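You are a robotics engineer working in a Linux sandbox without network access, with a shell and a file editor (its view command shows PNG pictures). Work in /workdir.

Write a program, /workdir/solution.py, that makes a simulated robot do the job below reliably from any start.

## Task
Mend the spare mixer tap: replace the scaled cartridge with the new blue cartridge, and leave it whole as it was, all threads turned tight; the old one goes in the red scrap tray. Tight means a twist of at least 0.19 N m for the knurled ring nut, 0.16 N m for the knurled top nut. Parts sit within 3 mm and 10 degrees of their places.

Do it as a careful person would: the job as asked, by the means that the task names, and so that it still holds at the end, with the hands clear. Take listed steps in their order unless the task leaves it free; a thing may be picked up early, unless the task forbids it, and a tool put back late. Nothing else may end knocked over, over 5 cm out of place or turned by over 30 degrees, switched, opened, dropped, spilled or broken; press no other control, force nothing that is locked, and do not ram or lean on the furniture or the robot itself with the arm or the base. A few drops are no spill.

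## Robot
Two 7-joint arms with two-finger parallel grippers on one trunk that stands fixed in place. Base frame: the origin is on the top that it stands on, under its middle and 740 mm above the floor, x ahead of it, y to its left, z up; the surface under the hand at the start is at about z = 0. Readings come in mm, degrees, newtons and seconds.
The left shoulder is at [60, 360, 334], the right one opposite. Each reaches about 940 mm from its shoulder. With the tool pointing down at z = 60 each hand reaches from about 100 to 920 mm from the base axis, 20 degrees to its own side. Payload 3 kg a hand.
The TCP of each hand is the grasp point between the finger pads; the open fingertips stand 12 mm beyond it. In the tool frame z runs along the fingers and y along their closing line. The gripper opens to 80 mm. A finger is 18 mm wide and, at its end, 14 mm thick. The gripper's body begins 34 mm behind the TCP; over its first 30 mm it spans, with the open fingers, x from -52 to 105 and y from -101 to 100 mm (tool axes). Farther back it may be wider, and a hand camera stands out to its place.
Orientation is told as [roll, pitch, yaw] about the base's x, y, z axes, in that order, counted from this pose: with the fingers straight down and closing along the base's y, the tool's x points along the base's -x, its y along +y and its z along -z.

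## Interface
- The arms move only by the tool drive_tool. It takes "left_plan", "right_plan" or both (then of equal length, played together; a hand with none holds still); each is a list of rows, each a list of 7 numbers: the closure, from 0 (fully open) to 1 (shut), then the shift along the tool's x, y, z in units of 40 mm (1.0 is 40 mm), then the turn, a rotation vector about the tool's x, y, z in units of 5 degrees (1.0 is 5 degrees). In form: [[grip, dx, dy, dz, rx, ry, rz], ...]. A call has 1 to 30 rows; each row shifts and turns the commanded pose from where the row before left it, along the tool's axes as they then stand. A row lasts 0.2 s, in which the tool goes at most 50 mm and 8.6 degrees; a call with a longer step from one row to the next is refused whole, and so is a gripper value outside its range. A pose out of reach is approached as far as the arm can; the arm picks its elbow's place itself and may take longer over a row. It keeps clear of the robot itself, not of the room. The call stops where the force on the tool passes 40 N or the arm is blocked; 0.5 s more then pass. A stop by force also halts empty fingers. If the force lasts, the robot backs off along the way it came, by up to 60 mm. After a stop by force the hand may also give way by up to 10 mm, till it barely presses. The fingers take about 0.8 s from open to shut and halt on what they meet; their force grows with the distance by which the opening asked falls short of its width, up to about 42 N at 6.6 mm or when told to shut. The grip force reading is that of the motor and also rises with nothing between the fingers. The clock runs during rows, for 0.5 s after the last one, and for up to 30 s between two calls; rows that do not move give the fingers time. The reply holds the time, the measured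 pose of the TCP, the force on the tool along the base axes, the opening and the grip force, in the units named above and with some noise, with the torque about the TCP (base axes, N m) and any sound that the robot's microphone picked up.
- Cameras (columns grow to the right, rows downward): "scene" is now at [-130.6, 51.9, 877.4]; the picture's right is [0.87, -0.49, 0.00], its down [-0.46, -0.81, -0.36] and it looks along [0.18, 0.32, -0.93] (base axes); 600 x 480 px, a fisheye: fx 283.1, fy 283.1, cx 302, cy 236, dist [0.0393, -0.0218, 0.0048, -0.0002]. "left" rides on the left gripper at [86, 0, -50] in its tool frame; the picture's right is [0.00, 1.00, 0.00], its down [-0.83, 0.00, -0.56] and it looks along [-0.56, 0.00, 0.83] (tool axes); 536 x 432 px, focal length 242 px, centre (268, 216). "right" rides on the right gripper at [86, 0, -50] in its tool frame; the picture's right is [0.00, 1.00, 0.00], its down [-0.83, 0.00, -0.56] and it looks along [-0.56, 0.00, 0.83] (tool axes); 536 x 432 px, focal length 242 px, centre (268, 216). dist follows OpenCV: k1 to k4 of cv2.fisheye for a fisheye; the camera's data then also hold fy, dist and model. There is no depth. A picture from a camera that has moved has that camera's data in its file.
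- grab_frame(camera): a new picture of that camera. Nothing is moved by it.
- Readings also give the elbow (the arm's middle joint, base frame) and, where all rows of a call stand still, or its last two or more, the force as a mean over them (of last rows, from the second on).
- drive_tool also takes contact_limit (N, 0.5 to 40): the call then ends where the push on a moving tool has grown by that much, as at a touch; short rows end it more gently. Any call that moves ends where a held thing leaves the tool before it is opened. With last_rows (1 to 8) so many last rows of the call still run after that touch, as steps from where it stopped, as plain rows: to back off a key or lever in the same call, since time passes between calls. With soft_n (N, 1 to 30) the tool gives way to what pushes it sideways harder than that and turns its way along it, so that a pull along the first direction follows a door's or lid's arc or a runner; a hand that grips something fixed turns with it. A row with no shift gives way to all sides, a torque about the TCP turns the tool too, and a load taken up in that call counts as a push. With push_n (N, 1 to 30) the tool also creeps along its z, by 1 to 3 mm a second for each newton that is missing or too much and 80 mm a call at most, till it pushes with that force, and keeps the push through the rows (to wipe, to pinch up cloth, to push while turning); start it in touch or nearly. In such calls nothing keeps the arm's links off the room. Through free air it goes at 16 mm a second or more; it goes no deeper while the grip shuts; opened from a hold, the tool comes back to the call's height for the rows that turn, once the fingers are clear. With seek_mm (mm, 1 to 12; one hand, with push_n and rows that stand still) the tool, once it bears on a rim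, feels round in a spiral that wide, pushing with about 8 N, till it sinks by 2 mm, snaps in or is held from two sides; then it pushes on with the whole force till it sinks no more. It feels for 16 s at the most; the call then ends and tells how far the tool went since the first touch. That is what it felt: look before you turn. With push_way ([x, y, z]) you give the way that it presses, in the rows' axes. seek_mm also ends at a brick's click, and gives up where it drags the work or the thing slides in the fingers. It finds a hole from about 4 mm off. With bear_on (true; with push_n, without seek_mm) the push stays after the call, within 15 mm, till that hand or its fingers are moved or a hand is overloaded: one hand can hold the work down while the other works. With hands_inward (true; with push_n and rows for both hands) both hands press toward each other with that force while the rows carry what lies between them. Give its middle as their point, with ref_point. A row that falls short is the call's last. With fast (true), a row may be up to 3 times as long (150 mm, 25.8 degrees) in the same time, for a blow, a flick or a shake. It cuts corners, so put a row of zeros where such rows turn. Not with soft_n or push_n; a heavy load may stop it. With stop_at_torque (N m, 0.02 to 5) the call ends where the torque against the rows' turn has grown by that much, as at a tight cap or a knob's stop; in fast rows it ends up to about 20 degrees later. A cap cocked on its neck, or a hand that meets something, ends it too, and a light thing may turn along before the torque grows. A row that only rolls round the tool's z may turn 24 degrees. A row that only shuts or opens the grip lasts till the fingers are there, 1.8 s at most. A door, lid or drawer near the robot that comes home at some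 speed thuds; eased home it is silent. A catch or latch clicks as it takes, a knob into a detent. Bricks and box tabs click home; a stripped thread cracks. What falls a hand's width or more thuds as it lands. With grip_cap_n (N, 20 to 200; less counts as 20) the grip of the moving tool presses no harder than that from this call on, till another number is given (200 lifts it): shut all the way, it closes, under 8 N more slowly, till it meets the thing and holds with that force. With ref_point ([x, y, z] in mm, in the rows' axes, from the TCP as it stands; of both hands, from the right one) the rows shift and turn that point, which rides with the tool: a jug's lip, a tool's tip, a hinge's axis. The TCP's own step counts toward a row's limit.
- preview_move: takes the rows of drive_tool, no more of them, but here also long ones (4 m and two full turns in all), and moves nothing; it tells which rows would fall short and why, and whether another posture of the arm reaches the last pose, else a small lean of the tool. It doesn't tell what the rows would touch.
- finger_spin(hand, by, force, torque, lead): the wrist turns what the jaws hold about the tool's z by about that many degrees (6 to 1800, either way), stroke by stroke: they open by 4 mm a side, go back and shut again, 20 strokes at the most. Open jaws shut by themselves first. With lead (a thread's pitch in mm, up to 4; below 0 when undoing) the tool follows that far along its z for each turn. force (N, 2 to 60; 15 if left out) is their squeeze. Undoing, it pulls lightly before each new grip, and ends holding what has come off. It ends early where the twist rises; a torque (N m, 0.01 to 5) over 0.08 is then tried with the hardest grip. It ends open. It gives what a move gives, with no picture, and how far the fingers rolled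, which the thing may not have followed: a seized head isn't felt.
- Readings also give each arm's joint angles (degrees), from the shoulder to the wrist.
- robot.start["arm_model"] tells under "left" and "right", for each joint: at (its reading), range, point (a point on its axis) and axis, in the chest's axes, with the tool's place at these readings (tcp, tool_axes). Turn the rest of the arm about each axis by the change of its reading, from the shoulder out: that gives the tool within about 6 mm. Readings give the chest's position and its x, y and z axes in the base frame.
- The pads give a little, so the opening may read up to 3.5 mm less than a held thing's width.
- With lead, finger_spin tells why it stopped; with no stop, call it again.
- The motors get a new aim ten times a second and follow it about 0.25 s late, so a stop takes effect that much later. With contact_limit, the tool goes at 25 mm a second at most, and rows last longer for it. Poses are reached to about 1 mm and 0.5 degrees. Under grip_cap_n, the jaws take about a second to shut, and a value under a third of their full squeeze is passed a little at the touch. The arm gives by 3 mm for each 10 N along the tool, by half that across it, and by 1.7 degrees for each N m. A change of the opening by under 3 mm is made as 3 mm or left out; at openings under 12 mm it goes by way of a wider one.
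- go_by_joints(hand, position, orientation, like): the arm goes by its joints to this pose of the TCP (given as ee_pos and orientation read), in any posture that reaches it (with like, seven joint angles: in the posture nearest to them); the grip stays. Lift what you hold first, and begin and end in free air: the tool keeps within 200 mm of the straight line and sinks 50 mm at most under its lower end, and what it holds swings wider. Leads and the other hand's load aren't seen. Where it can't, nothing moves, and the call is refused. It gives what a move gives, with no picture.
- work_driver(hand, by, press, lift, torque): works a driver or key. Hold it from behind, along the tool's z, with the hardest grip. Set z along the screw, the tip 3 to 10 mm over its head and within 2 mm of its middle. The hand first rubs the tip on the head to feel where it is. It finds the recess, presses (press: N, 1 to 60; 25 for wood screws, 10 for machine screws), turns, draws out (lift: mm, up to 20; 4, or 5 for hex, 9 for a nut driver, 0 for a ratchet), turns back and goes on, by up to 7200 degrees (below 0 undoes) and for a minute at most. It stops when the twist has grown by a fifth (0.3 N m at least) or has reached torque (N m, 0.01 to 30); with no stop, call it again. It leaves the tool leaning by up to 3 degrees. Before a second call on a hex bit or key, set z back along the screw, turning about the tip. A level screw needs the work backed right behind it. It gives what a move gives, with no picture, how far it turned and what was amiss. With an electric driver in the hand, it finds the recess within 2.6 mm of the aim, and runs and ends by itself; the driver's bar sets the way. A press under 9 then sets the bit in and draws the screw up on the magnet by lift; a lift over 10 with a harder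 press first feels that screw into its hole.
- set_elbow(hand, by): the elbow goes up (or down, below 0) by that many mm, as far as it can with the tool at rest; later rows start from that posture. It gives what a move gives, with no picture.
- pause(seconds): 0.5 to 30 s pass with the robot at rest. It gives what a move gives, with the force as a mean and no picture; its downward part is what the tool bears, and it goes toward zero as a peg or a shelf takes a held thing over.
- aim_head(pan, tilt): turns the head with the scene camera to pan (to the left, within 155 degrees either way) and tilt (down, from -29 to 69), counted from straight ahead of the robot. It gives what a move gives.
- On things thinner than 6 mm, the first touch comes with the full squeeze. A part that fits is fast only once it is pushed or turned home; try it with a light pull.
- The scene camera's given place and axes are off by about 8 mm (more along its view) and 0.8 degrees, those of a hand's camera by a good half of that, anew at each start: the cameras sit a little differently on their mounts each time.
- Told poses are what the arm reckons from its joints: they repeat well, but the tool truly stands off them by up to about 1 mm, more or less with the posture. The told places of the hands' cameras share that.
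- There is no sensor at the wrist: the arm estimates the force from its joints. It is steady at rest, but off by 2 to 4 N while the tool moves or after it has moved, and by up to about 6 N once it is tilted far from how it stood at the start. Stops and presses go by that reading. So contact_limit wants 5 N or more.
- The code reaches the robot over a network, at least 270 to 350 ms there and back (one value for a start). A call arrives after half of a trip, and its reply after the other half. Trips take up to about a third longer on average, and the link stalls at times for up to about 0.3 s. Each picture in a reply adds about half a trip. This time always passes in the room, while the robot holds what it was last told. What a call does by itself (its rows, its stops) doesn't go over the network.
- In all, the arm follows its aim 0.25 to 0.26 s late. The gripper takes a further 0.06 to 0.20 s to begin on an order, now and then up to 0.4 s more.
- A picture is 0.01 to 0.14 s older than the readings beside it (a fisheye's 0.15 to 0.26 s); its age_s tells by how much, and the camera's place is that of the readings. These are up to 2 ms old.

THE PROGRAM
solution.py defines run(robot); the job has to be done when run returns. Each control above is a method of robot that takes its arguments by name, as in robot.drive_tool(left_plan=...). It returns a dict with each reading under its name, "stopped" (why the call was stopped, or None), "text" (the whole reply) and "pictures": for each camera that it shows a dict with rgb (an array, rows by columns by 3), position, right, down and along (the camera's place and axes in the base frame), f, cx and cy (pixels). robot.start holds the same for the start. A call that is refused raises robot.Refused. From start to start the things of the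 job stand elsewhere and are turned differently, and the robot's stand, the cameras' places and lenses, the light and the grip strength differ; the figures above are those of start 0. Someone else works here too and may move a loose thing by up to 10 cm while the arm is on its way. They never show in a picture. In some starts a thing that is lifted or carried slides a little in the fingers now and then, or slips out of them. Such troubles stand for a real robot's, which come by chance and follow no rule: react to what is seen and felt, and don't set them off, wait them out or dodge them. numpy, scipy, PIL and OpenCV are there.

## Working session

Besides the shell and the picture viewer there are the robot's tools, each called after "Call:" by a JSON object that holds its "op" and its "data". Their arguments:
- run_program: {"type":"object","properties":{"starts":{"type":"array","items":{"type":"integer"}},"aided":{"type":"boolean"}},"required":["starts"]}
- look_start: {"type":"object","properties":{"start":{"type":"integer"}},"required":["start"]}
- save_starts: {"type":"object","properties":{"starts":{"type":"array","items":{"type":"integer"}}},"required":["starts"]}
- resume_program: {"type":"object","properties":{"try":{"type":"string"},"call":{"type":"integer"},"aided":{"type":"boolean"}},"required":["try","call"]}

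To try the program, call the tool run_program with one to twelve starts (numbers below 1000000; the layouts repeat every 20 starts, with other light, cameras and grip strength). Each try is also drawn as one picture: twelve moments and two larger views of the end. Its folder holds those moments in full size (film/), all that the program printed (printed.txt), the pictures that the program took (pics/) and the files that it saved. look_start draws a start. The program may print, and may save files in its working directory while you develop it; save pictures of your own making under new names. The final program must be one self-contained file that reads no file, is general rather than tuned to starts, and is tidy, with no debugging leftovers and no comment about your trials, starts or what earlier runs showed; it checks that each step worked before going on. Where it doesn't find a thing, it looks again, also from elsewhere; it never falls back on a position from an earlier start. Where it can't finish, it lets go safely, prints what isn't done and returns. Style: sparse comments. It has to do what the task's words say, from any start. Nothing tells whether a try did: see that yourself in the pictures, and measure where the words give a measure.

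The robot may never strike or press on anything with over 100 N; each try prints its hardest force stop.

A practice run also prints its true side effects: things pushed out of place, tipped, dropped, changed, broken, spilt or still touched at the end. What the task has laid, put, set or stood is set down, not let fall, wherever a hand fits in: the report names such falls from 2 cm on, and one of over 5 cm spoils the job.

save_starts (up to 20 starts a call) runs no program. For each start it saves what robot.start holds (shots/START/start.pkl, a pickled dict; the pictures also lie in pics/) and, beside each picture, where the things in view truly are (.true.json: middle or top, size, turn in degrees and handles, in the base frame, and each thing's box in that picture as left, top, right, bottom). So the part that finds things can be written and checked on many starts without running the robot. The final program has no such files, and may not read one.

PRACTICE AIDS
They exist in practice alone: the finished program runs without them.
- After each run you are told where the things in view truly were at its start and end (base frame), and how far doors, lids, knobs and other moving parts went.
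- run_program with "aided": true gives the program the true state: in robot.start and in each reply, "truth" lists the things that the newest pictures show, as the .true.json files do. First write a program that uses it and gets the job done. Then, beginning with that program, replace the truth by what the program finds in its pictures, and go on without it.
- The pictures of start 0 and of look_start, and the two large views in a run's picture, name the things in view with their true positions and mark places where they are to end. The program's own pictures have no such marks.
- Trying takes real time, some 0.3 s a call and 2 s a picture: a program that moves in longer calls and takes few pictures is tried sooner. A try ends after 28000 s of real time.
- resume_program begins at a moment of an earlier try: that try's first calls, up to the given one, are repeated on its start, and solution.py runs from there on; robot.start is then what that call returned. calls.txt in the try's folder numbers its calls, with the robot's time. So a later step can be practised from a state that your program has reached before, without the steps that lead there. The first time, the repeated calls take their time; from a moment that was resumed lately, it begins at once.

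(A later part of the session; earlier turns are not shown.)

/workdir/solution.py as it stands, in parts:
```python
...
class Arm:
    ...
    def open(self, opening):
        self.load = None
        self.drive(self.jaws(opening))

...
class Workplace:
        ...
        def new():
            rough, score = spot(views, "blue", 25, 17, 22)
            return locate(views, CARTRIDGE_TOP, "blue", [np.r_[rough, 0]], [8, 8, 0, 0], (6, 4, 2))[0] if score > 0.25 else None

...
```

Call:
{"op": "run_program", "data": {"starts": [224,225,226,227,228,229,230,231,232,233,234,235], "aided": false}}

```text
start 224: the program ran to its end; ended at 882 s after 488 calls; force stops 0; side effects: none; picture: runs/058_start224/film.png
truly, at the start (base frame, mm): blue cartridge middle [370.0, 187.0, 36.0], turned 107.0 degrees; loose chrome lever middle [282.0, 135.0, 125.0], turned -90.0 degrees; chrome dome middle [282.0, 95.0, 103.0], turned -90.0 degrees; knurled top nut middle [282.0, 95.0, 141.0], turned -90.0 degrees; mend scrap top [198.0, 279.0, 4.0], turned 81.0 degrees; tap leaflet middle [616.0, 197.0, 133.0], turned -88.0 degrees; vent tube middle [462.0, -43.0, 51.0], turned 90.0 degrees; vent tube middle [462.0, -105.0, 51.0], turned 90.0 degrees; pan support middle [347.0, 650.0, 22.0], turned -70.0 degrees; vent tube middle [462.0, -167.0, 51.0], turned 90.0 degrees; vent stand middle [462.0, -105.0, 23.0], turned -90.0 degrees; green baby bottle middle [357.0, -50.0, 55.0], turned -70.0 degrees; yellow baby bottle middle [357.0, -133.0, 55.0], turned -50.0 degrees
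truly, at the end (base frame, mm): loose chrome lever middle [283.0, 135.0, 125.0], turned -91.0 degrees; chrome dome middle [282.0, 95.0, 103.0], turned -90.0 degrees; knurled top nut middle [282.0, 95.0, 141.0], turned 130.0 degrees; scaled cartridge middle [215.0, 276.0, 40.0], turned -37.0 degrees; mend scrap top [198.0, 279.0, 4.0], turned 81.0 degrees; red scrap tray middle [198.0, 279.0, 13.0], turned 81.0 degrees; tap leaflet middle [616.0, 197.0, 133.0], turned -88.0 degrees; pan support middle [347.0, 650.0, 22.0], turned -70.0 degrees; coffee pot ring middle [172.0, 660.0, 6.0], turned 90.0 degrees; yellow hood middle [247.0, -43.0, 23.0], turned 90.0 degrees; green baby bottle middle [357.0, -50.0, 55.0], turned -70.0 degrees
The tap is mended.

start 225: the program ran to its end; ended at 852 s after 484 calls; force stops 0; side effects: none; picture: runs/058_start225/film.png
truly, at the start (base frame, mm): blue cartridge middle [366.0, 163.0, 36.0], turned 161.0 degrees; loose chrome lever middle [282.0, 85.0, 125.0], turned -90.0 degrees; chrome dome middle [282.0, 45.0, 103.0], turned -90.0 degrees; knurled top nut middle [282.0, 45.0, 141.0], turned -90.0 degrees; mend scrap top [217.0, 238.0, 4.0], turned -173.0 degrees; tap leaflet middle [612.0, 176.0, 133.0], turned -86.0 degrees; vent tube middle [462.0, -93.0, 51.0], turned 90.0 degrees; vent tube middle [462.0, -155.0, 51.0], turned 90.0 degrees; pan support middle [347.0, 600.0, 22.0], turned -70.0 degrees; vent tube middle [462.0, -217.0, 51.0], turned 90.0 degrees; vent stand middle [462.0, -155.0, 23.0], turned -90.0 degrees; green baby bottle middle [357.0, -100.0, 55.0], turned -70.0 degrees
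truly, at the end (base frame, mm): loose chrome lever middle [283.0, 84.0, 125.0], turned -91.0 degrees; chrome dome middle [282.0, 45.0, 103.0], turned -90.0 degrees; knurled top nut middle [282.0, 45.0, 141.0], turned 129.0 degrees; scaled cartridge middle [215.0, 239.0, 40.0], turned -51.0 degrees; mend scrap top [217.0, 238.0, 4.0], turned -173.0 degrees; red scrap tray middle [217.0, 238.0, 13.0], turned -173.0 degrees; tap leaflet middle [612.0, 176.0, 133.0], turned -86.0 degrees; pan support middle [347.0, 600.0, 22.0], turned -70.0 degrees; coffee pot ring middle [172.0, 610.0, 6.0], turned 90.0 degrees; yellow hood middle [247.0, -93.0, 23.0], turned 90.0 degrees; green baby bottle middle [357.0, -100.0, 55.0], turned -70.0 degrees
The tap is mended.

start 226: the program ran to its end; ended at 859 s after 508 calls; force stops 0; side effects: none; picture: runs/058_start226/film.png
truly, at the start (base frame, mm): blue cartridge middle [180.0, 105.0, 36.0], turned -81.0 degrees; loose chrome lever middle [282.0, 85.0, 125.0], turned -90.0 degrees; chrome dome middle [282.0, 45.0, 103.0], turned -90.0 degrees; knurled top nut middle [282.0, 45.0, 141.0], turned -90.0 degrees; mend scrap top [282.0, 285.0, 4.0], turned -90.0 degrees; vent tube middle [462.0, -93.0, 51.0], turned 90.0 degrees; vent tube middle [462.0, -155.0, 51.0], turned 90.0 degrees; vent tube middle [462.0, -217.0, 51.0], turned 90.0 degrees; green baby bottle middle [357.0, -100.0, 55.0], turned -70.0 degrees; tap leaflet middle [613.0, 240.0, 133.0], turned -93.0 degrees; vent stand middle [462.0, -155.0, 23.0], turned -90.0 degrees; yellow baby bottle middle [357.0, -183.0, 55.0], turned -50.0 degrees; red scrap tray middle [282.0, 285.0, 13.0], turned -90.0 degrees; yellow hood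 middle [247.0, -93.0, 23.0], turned 90.0 degrees
truly, at the end (base frame, mm): loose chrome lever middle [282.0, 84.0, 125.0], turned -90.0 degrees; chrome dome middle [282.0, 45.0, 103.0], turned -97.0 degrees; knurled top nut middle [282.0, 45.0, 141.0], turned 126.0 degrees; scaled cartridge middle [281.0, 282.0, 40.0], turned -83.0 degrees; mend scrap top [282.0, 285.0, 4.0], turned -90.0 degrees; red scrap tray middle [282.0, 285.0, 13.0], turned -90.0 degrees; tap leaflet middle [613.0, 240.0, 133.0], turned -93.0 degrees; pan support middle [347.0, 600.0, 22.0], turned -70.0 degrees; vent tube middle [462.0, -93.0, 51.0], turned 90.0 degrees; green baby bottle middle [357.0, -100.0, 55.0], turned -70.0 degrees; yellow hood middle [247.0, -93.0, 23.0], turned 90.0 degrees; coffee pot ring middle [172.0, 610.0, 6.0], turned 90.0 degrees
The tap is mended.

start 227: the program ran to its end; ended at 1268 s after 694 calls; force stops 0; side effects: none; picture: runs/058_start227/film.png
truly, at the start (base frame, mm): blue cartridge middle [384.0, 281.0, 36.0], turned 162.0 degrees; loose chrome lever middle [282.0, 385.0, 125.0], turned -90.0 degrees; chrome dome middle [282.0, 345.0, 103.0], turned -90.0 degrees; knurled top nut middle [282.0, 345.0, 141.0], turned -90.0 degrees; vent tube middle [462.0, 83.0, 51.0], turned 90.0 degrees; vent tube middle [462.0, 145.0, 51.0], turned 90.0 degrees; baby bottle leaflet middle [631.0, -105.0, 133.0], turned -90.0 degrees; vent tube middle [462.0, 207.0, 51.0], turned 90.0 degrees; vent stand middle [462.0, 145.0, 23.0], turned -90.0 degrees; tap leaflet middle [560.0, 505.0, 133.0], turned -81.0 degrees; yellow baby bottle middle [357.0, 117.0, 55.0], turned -50.0 degrees; green baby bottle middle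 [357.0, 200.0, 55.0], turned -70.0 degrees; bottle holder middle [357.0, -105.0, 16.0], turned -90.0 degrees; red scrap tray middle [208.0, 570.0, 13.0], turned 87.0 degrees
truly, at the end (base frame, mm): loose chrome lever middle [283.0, 384.0, 125.0], turned -90.0 degrees; chrome dome middle [282.0, 345.0, 103.0], turned 49.0 degrees; knurled top nut middle [282.0, 345.0, 141.0], turned 126.0 degrees; scaled cartridge middle [208.0, 567.0, 40.0], turned -20.0 degrees; red scrap tray middle [208.0, 570.0, 13.0], turned 87.0 degrees; coffee pot ring middle [172.0, 910.0, 6.0], turned 90.0 degrees; pan support middle [347.0, 900.0, 22.0], turned -70.0 degrees; baby bottle leaflet middle [631.0, -105.0, 133.0], turned -90.0 degrees; tap leaflet middle [560.0, 505.0, 133.0], turned -81.0 degrees; pink baby bottle middle [357.0, -330.0, 55.0], turned -90.0 degrees; bottle holder middle [357.0, -105.0, 16.0], turned -90.0 degrees; vent tube middle [462.0, 83.0, 51.0], turned 90.0 degrees
The dome slipped out of the fingers.
The ring nut slipped out of the fingers.
The tap is mended.

start 228: the program ran to its end; ended at 979 s after 590 calls; force stops 0; side effects: none; picture: runs/058_start228/film.png
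truly, at the start (base frame, mm): blue cartridge middle [103.0, 178.0, 36.0], turned -69.0 degrees; loose chrome lever middle [232.0, 85.0, 125.0], turned -90.0 degrees; chrome dome middle [232.0, 45.0, 103.0], turned -90.0 degrees; knurled top nut middle [232.0, 45.0, 141.0], turned -90.0 degrees; mend scrap top [232.0, 285.0, 4.0], turned -90.0 degrees; vent tube middle [412.0, -93.0, 51.0], turned 90.0 degrees; tap leaflet middle [472.0, 177.0, 133.0], turned -103.0 degrees; vent tube middle [412.0, -155.0, 51.0], turned 90.0 degrees; pan support middle [297.0, 600.0, 22.0], turned -70.0 degrees; vent tube middle [412.0, -217.0, 51.0], turned 90.0 degrees; vent stand middle [412.0, -155.0, 23.0], turned -90.0 degrees; green baby bottle middle [307.0, -100.0, 55.0], turned -70.0 degrees; red scrap tray middle [232.0, 285.0, 13.0], turned -90.0 degrees
truly, at the end (base frame, mm): loose chrome lever middle [232.0, 84.0, 125.0], turned -90.0 degrees; chrome dome middle [232.0, 45.0, 103.0], turned -91.0 degrees; knurled top nut middle [232.0, 45.0, 141.0], turned 134.0 degrees; scaled cartridge middle [229.0, 286.0, 40.0], turned -45.0 degrees; mend scrap top [232.0, 285.0, 4.0], turned -90.0 degrees; red scrap tray middle [232.0, 285.0, 13.0], turned -90.0 degrees; tap leaflet middle [472.0, 177.0, 133.0], turned -103.0 degrees; pan support middle [297.0, 600.0, 22.0], turned -70.0 degrees; coffee pot ring middle [122.0, 610.0, 6.0], turned 90.0 degrees
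The lever slipped out of the fingers.
The tap is mended.

start 229: the program ran to its end; ended at 854 s after 495 calls; force stops 0; side effects: none; picture: runs/058_start229/film.png
truly, at the start (base frame, mm): blue cartridge middle [140.0, 72.0, 36.0], turned -87.0 degrees; loose chrome lever middle [282.0, 85.0, 125.0], turned -90.0 degrees; chrome dome middle [282.0, 45.0, 103.0], turned -90.0 degrees; knurled top nut middle [282.0, 45.0, 141.0], turned -90.0 degrees; mend scrap top [282.0, 285.0, 4.0], turned -90.0 degrees; vent tube middle [462.0, -93.0, 51.0], turned 90.0 degrees; vent tube middle [462.0, -155.0, 51.0], turned 90.0 degrees; vent tube middle [462.0, -217.0, 51.0], turned 90.0 degrees; green baby bottle middle [357.0, -100.0, 55.0], turned -70.0 degrees; vent stand middle [462.0, -155.0, 23.0], turned -90.0 degrees; yellow baby bottle middle [357.0, -183.0, 55.0], turned -50.0 degrees; tap leaflet middle [567.0, 177.0, 133.0], turned -105.0 degrees; red scrap tray middle [282.0, 285.0, 13.0], turned -90.0 degrees; yellow hood middle [247.0, -93.0, 23.0], turned 90.0 degrees
truly, at the end (base frame, mm): loose chrome lever middle [283.0, 84.0, 125.0], turned -91.0 degrees; chrome dome middle [282.0, 45.0, 103.0], turned -90.0 degrees; knurled top nut middle [282.0, 45.0, 141.0], turned 129.0 degrees; scaled cartridge middle [281.0, 283.0, 40.0], turned -83.0 degrees; mend scrap top [282.0, 285.0, 4.0], turned -90.0 degrees; red scrap tray middle [282.0, 285.0, 13.0], turned -90.0 degrees; tap leaflet middle [567.0, 177.0, 133.0], turned -105.0 degrees; pan support middle [347.0, 600.0, 22.0], turned -70.0 degrees; vent tube middle [462.0, -93.0, 51.0], turned 90.0 degrees; green baby bottle middle [357.0, -100.0, 55.0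], turned -70.0 degrees; yellow hood middle [247.0, -93.0, 23.0], turned 90.0 degrees; coffee pot ring middle [172.0, 610.0, 6.0], turned 90.0 degrees
The tap is mended.

start 230: the program ran to its end; ended at 982 s after 570 calls; force stops 0; side effects: none; picture: runs/058_start230/film.png
truly, at the start (base frame, mm): blue cartridge middle [199.0, 222.0, 36.0], turned -51.0 degrees; loose chrome lever middle [232.0, 135.0, 125.0], turned -90.0 degrees; chrome dome middle [232.0, 95.0, 103.0], turned -90.0 degrees; knurled top nut middle [232.0, 95.0, 141.0], turned -90.0 degrees; mend scrap top [232.0, 335.0, 4.0], turned -90.0 degrees; vent tube middle [412.0, -43.0, 51.0], turned 90.0 degrees; vent tube middle [412.0, -105.0, 51.0], turned 90.0 degrees; pan support middle [297.0, 650.0, 22.0], turned -70.0 degrees; vent tube middle [412.0, -167.0, 51.0], turned 90.0 degrees; tap leaflet middle [580.0, 278.0, 133.0], turned -89.0 degrees; green baby bottle middle [307.0, -50.0, 55.0], turned -70.0 degrees; vent stand middle [412.0, -105.0, 23.0], turned -90.0 degrees
truly, at the end (base frame, mm): loose chrome lever middle [232.0, 134.0, 125.0], turned -90.0 degrees; chrome dome middle [232.0, 95.0, 103.0], turned -90.0 degrees; knurled top nut middle [232.0, 95.0, 141.0], turned 120.0 degrees; scaled cartridge middle [230.0, 319.0, 40.0], turned -22.0 degrees; mend scrap top [232.0, 335.0, 4.0], turned -90.0 degrees; red scrap tray middle [232.0, 335.0, 13.0], turned -90.0 degrees; tap leaflet middle [580.0, 278.0, 133.0], turned -89.0 degrees; pan support middle [297.0, 650.0, 22.0], turned -70.0 degrees; coffee pot ring middle [122.0, 660.0, 6.0], turned 90.0 degrees
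The tap is mended.

start 231: the program ran to its end; ended at 907 s after 504 calls; force stops 0; side effects: none; picture: runs/058_start231/film.png
truly, at the start (base frame, mm): blue cartridge middle [164.0, 231.0, 36.0], turned 19.0 degrees; loose chrome lever middle [282.0, 85.0, 125.0], turned -90.0 degrees; chrome dome middle [282.0, 45.0, 103.0], turned -90.0 degrees; knurled top nut middle [282.0, 45.0, 141.0], turned -90.0 degrees; mend scrap top [282.0, 285.0, 4.0], turned -90.0 degrees; tap leaflet middle [625.0, 74.0, 133.0], turned -90.0 degrees; vent tube middle [462.0, -93.0, 51.0], turned 90.0 degrees; vent tube middle [462.0, -155.0, 51.0], turned 90.0 degrees; vent tube middle [462.0, -217.0, 51.0], turned 90.0 degrees; vent stand middle [462.0, -155.0, 23.0], turned -90.0 degrees; pan support middle [347.0, 600.0, 22.0], turned -70.0 degrees; green baby bottle middle [357.0, -100.0, 55.0], turned -70.0 degrees; yellow baby bottle middle [357.0, -183.0, 55.0], turned -50.0 degrees; red scrap tray middle [282.0, 285.0, 13.0], turned -90.0 degrees; baby bottle leaflet middle [631.0, -405.0, 133.0], turned -90.0 degrees
truly, at the end (base frame, mm): loose chrome lever middle [282.0, 84.0, 125.0], turned -91.0 degrees; chrome dome middle [282.0, 45.0, 103.0], turned -90.0 degrees; knurled top nut middle [282.0, 45.0, 141.0], turned 5.0 degrees; scaled cartridge middle [280.0, 288.0, 40.0], turned -83.0 degrees; mend scrap top [282.0, 285.0, 4.0], turned -90.0 degrees; red scrap tray middle [282.0, 285.0, 13.0], turned -90.0 degrees; tap leaflet middle [625.0, 74.0, 133.0], turned -90.0 degrees; pan support middle [347.0, 600.0, 22.0], turned -70.0 degrees; vent tube middle [462.0, -93.0, 51.0], turned 90.0 degrees; green baby bottle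 middle [357.0, -100.0, 55.0], turned -70.0 degrees; yellow hood middle [247.0, -93.0, 23.0], turned 90.0 degrees; coffee pot ring middle [172.0, 610.0, 6.0], turned 90.0 degrees
The tap is mended.

start 232: the program ran to its end; ended at 885 s after 504 calls; force stops 0; side effects: none; picture: runs/058_start232/film.png
truly, at the start (base frame, mm): blue cartridge middle [125.0, 200.0, 36.0], turned -144.0 degrees; loose chrome lever middle [282.0, 85.0, 125.0], turned -90.0 degrees; chrome dome middle [282.0, 45.0, 103.0], turned -90.0 degrees; knurled top nut middle [282.0, 45.0, 141.0], turned -90.0 degrees; mend scrap top [254.0, 230.0, 4.0], turned 167.0 degrees; tap leaflet middle [609.0, 141.0, 133.0], turned -93.0 degrees; vent tube middle [462.0, -93.0, 51.0], turned 90.0 degrees; vent tube middle [462.0, -155.0, 51.0], turned 90.0 degrees; vent tube middle [462.0, -217.0, 51.0], turned 90.0 degrees; vent stand middle [462.0, -155.0, 23.0], turned -90.0 degrees; green baby bottle middle [357.0, -100.0, 55.0], turned -70.0 degrees; yellow baby bottle middle [357.0, -183.0, 55.0], turned -50.0 degrees; pan support middle [347.0, 600.0, 22.0], turned -70.0 degrees
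truly, at the end (base frame, mm): scaled cartridge middle [252.0, 228.0, 40.0], turned -50.0 degrees; red scrap tray middle [254.0, 230.0, 13.0], turned 167.0 degrees; yellow hood middle [247.0, -93.0, 23.0], turned 90.0 degrees; coffee pot ring middle [172.0, 610.0, 6.0], turned 90.0 degrees; green baby bottle middle [357.0, -100.0, 55.0], turned -70.0 degrees; pan support middle [347.0, 600.0, 22.0], turned -70.0 degrees
The tap is mended.

start 233: the program ran to its end; ended at 1066 s after 609 calls; force stops 0; side effects: none; picture: runs/058_start233/film.png
truly, at the start (base frame, mm): loose chrome lever middle [282.0, 385.0, 125.0], turned -90.0 degrees; chrome dome middle [282.0, 345.0, 103.0], turned -90.0 degrees; knurled top nut middle [282.0, 345.0, 141.0], turned -90.0 degrees; mend scrap top [282.0, 585.0, 4.0], turned -90.0 degrees; tap leaflet middle [512.0, 494.0, 133.0], turned -75.0 degrees; vent tube middle [462.0, 83.0, 51.0], turned 90.0 degrees; baby bottle leaflet middle [631.0, -105.0, 133.0], turned -90.0 degrees; vent tube middle [462.0, 145.0, 51.0], turned 90.0 degrees; vent tube middle [462.0, 207.0, 51.0], turned 90.0 degrees; vent stand middle [462.0, 145.0, 23.0], turned -90.0 degrees; yellow baby bottle middle [357.0, 117.0, 55.0], turned -50.0 degrees; red scrap tray middle [282.0, 585.0, 13.0], turned -90.0 degrees; bottle holder middle [357.0, -105.0, 16.0], turned -90.0 degrees; green baby bottle middle [357.0, 200.0, 55.0], turned -70.0 degrees; green hood middle [247.0, -27.0, 23.0], turned 90.0 degrees
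truly, at the end (base frame, mm): loose chrome lever middle [282.0, 384.0, 125.0], turned -91.0 degrees; chrome dome middle [282.0, 345.0, 103.0], turned -89.0 degrees; knurled top nut middle [282.0, 345.0, 141.0], turned 151.0 degrees; scaled cartridge middle [282.0, 585.0, 40.0], turned 53.0 degrees; red scrap tray middle [282.0, 585.0, 13.0], turned -90.0 degrees; coffee pot ring middle [172.0, 910.0, 6.0], turned 90.0 degrees; pan support middle [347.0, 900.0, 22.0], turned -70.0 degrees; tap leaflet middle [512.0, 494.0, 133.0], turned -75.0 degrees; baby bottle leaflet middle [631.0, -105.0, 133.0], turned -90.0 degrees; pink baby bottle middle [357.0, -330.0, 55.0], turned -90.0 degrees; bottle holder middle [357.0, -105.0, 16.0], turned -90.0 degrees; vent tube middle [462.0, 83.0, 51.0], turned 90.0 degrees
The lever slipped out of the fingers.
The top nut slipped out of the fingers.
The tap is mended.

start 234: the program ran to its end; ended at 887 s after 485 calls; force stops 0; side effects: none; picture: runs/058_start234/film.png
truly, at the start (base frame, mm): blue cartridge middle [178.0, 169.0, 36.0], turned -108.0 degrees; loose chrome lever middle [282.0, 85.0, 125.0], turned -90.0 degrees; chrome dome middle [282.0, 45.0, 103.0], turned -90.0 degrees; knurled top nut middle [282.0, 45.0, 141.0], turned -90.0 degrees; mend scrap top [282.0, 285.0, 4.0], turned -90.0 degrees; vent tube middle [462.0, -93.0, 51.0], turned 90.0 degrees; vent tube middle [462.0, -155.0, 51.0], turned 90.0 degrees; tap leaflet middle [559.0, 195.0, 133.0], turned -106.0 degrees; green baby bottle middle [357.0, -100.0, 55.0], turned -70.0 degrees; vent tube middle [462.0, -217.0, 51.0], turned 90.0 degrees; vent stand middle [462.0, -155.0, 23.0], turned -90.0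 degrees; yellow baby bottle middle [357.0, -183.0, 55.0], turned -50.0 degrees; pan support middle [347.0, 600.0, 22.0], turned -70.0 degrees; yellow hood middle [247.0, -93.0, 23.0], turned 90.0 degrees
truly, at the end (base frame, mm): loose chrome lever middle [282.0, 84.0, 125.0], turned -91.0 degrees; chrome dome middle [282.0, 45.0, 103.0], turned -97.0 degrees; knurled top nut middle [282.0, 45.0, 141.0], turned 125.0 degrees; scaled cartridge middle [281.0, 284.0, 40.0], turned -83.0 degrees; mend scrap top [282.0, 285.0, 4.0], turned -90.0 degrees; red scrap tray middle [282.0, 285.0, 13.0], turned -90.0 degrees; tap leaflet middle [559.0, 195.0, 133.0], turned -106.0 degrees; pan support middle [347.0, 600.0, 22.0], turned -70.0 degrees; vent tube middle [462.0, -93.0, 51.0], turned 90.0 degrees; green baby bottle middle [357.0, -100.0, 55.0], turned -70.0 degrees; yellow hood middle [247.0, -93.0, 23.0], turned 90.0 degrees; coffee pot ring middle [172.0, 610.0, 6.0], turned 90.0 degrees
The tap is mended.

start 235: the program ran to its end; ended at 879 s after 489 calls; force stops 0; side effects: none; picture: runs/058_start235/film.png
truly, at the start (base frame, mm): blue cartridge middle [332.0, 225.0, 36.0], turned -28.0 degrees; loose chrome lever middle [282.0, 135.0, 125.0], turned -90.0 degrees; chrome dome middle [282.0, 95.0, 103.0], turned -90.0 degrees; knurled top nut middle [282.0, 95.0, 141.0], turned -90.0 degrees; mend scrap top [282.0, 335.0, 4.0], turned -90.0 degrees; vent tube middle [462.0, -43.0, 51.0], turned 90.0 degrees; vent tube middle [462.0, -105.0, 51.0], turned 90.0 degrees; tap leaflet middle [612.0, 122.0, 133.0], turned -90.0 degrees; pan support middle [347.0, 650.0, 22.0], turned -70.0 degrees; vent tube middle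 [462.0, -167.0, 51.0], turned 90.0 degrees; green baby bottle middle [357.0, -50.0, 55.0], turned -70.0 degrees; red scrap tray middle [282.0, 335.0, 13.0], turned -90.0 degrees; vent stand middle [462.0, -105.0, 23.0], turned -90.0 degrees; yellow baby bottle middle [357.0, -133.0, 55.0], turned -50.0 degrees
truly, at the end (base frame, mm): loose chrome lever middle [282.0, 134.0, 125.0], turned -90.0 degrees; chrome dome middle [282.0, 95.0, 103.0], turned -90.0 degrees; knurled top nut middle [282.0, 95.0, 141.0], turned 131.0 degrees; scaled cartridge middle [279.0, 333.0, 40.0], turned -90.0 degrees; mend scrap top [282.0, 335.0, 4.0], turned -90.0 degrees; red scrap tray middle [282.0, 335.0, 13.0], turned -90.0 degrees; pan support middle [347.0, 650.0, 22.0], turned -70.0 degrees; tap leaflet middle [612.0, 122.0, 133.0], turned -90.0 degrees; coffee pot ring middle [172.0, 660.0, 6.0], turned 90.0 degrees
The tap is mended.
```

```bash
cd /workdir && cp solution.py old/solution_e23.py && python3 - <<'E'
from PIL import Image, ImageDraw
import glob,json
import numpy as np
W,H=536,432
im=Image.new('RGB',(W*3,H*2))
for r,s in enumerate((232,227)):
    fs=sorted(glob.glob(f'runs/058_start{s}/pics/*_right.png'))[-7:]
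    print([f.split('/')[-1] for f in fs])
    for c,f in enumerate([fs[0],fs[3],fs[4]] if s==232 else [fs[2],fs[3],fs[4]]):
        p=Image.open(f).convert('RGB'); ImageDraw.Draw(p).text((4,4),f[9:],fill=(255,255,0)); im.paste(p,(c*W,r*H))
im.save('/tmp/end.png')
E
cmp solution.py runs/058_start232/solution.py && echo same; grep -n -E "open\(['\"]|pickle|truth|import " solution.py
```

```text
['457_right.png', '462_right.png', '470_right.png', '537_right.png', '542_right.png', '549_right.png', '556_right.png']
['620_right.png', '625_right.png', '632_right.png', '704_right.png', '712_right.png', '729_right.png', '735_right.png']
same
2:from collections import namedtuple
3:from contextlib import suppress
4:from functools import partial
5:from itertools import islice, product
7:import cv2
8:import numpy as np
9:from scipy import ndimage
10:from scipy.signal import fftconvolve
11:from scipy.spatial import cKDTree
12:from scipy.spatial.transform import Rotation
```

View /tmp/end.png

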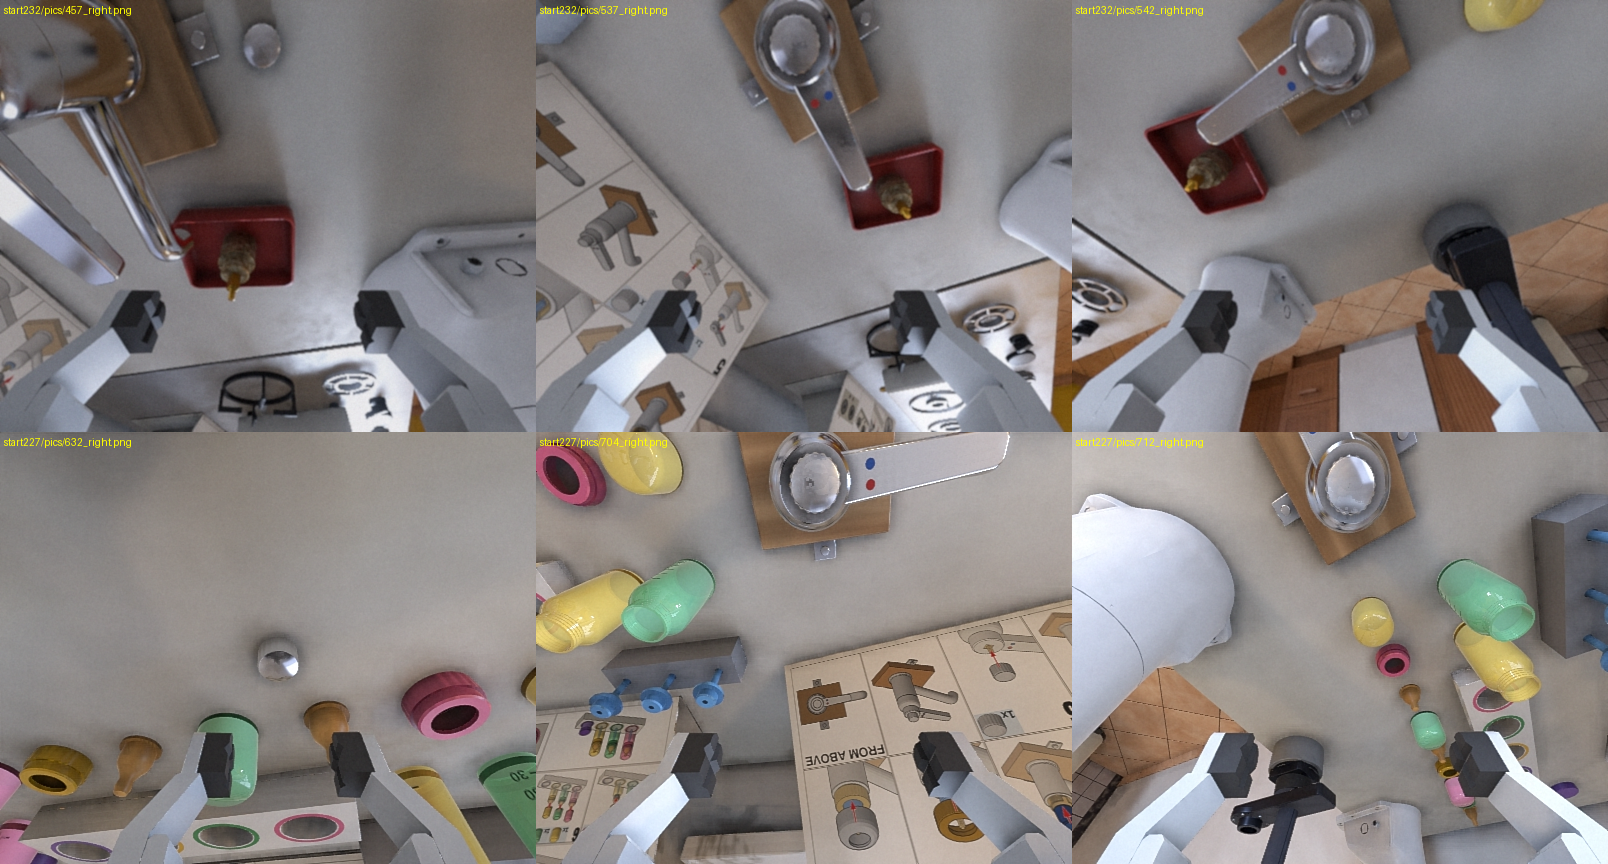

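View /workdir/runs/058_start232/film.png

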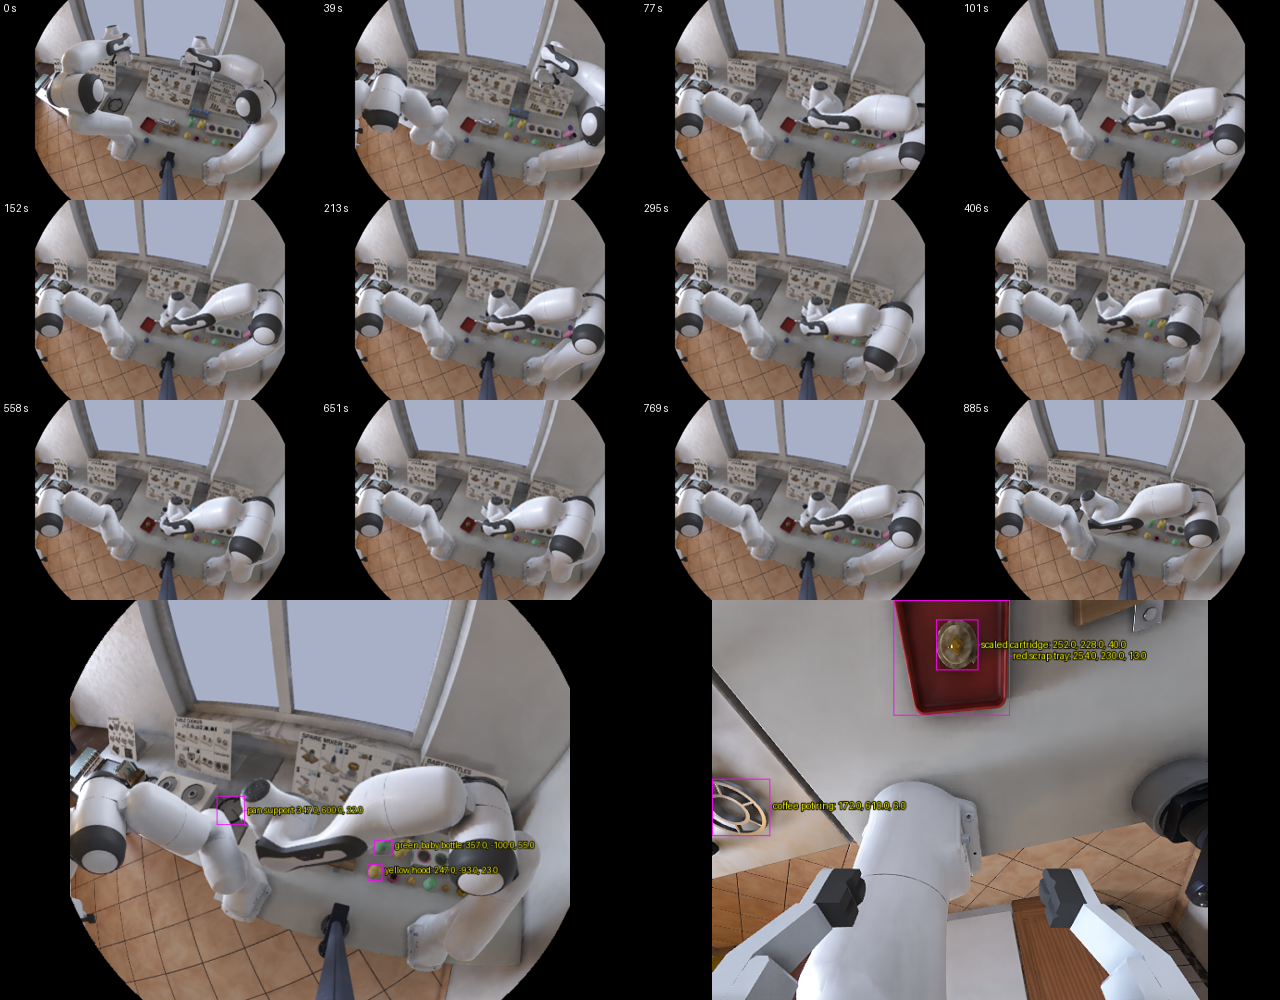

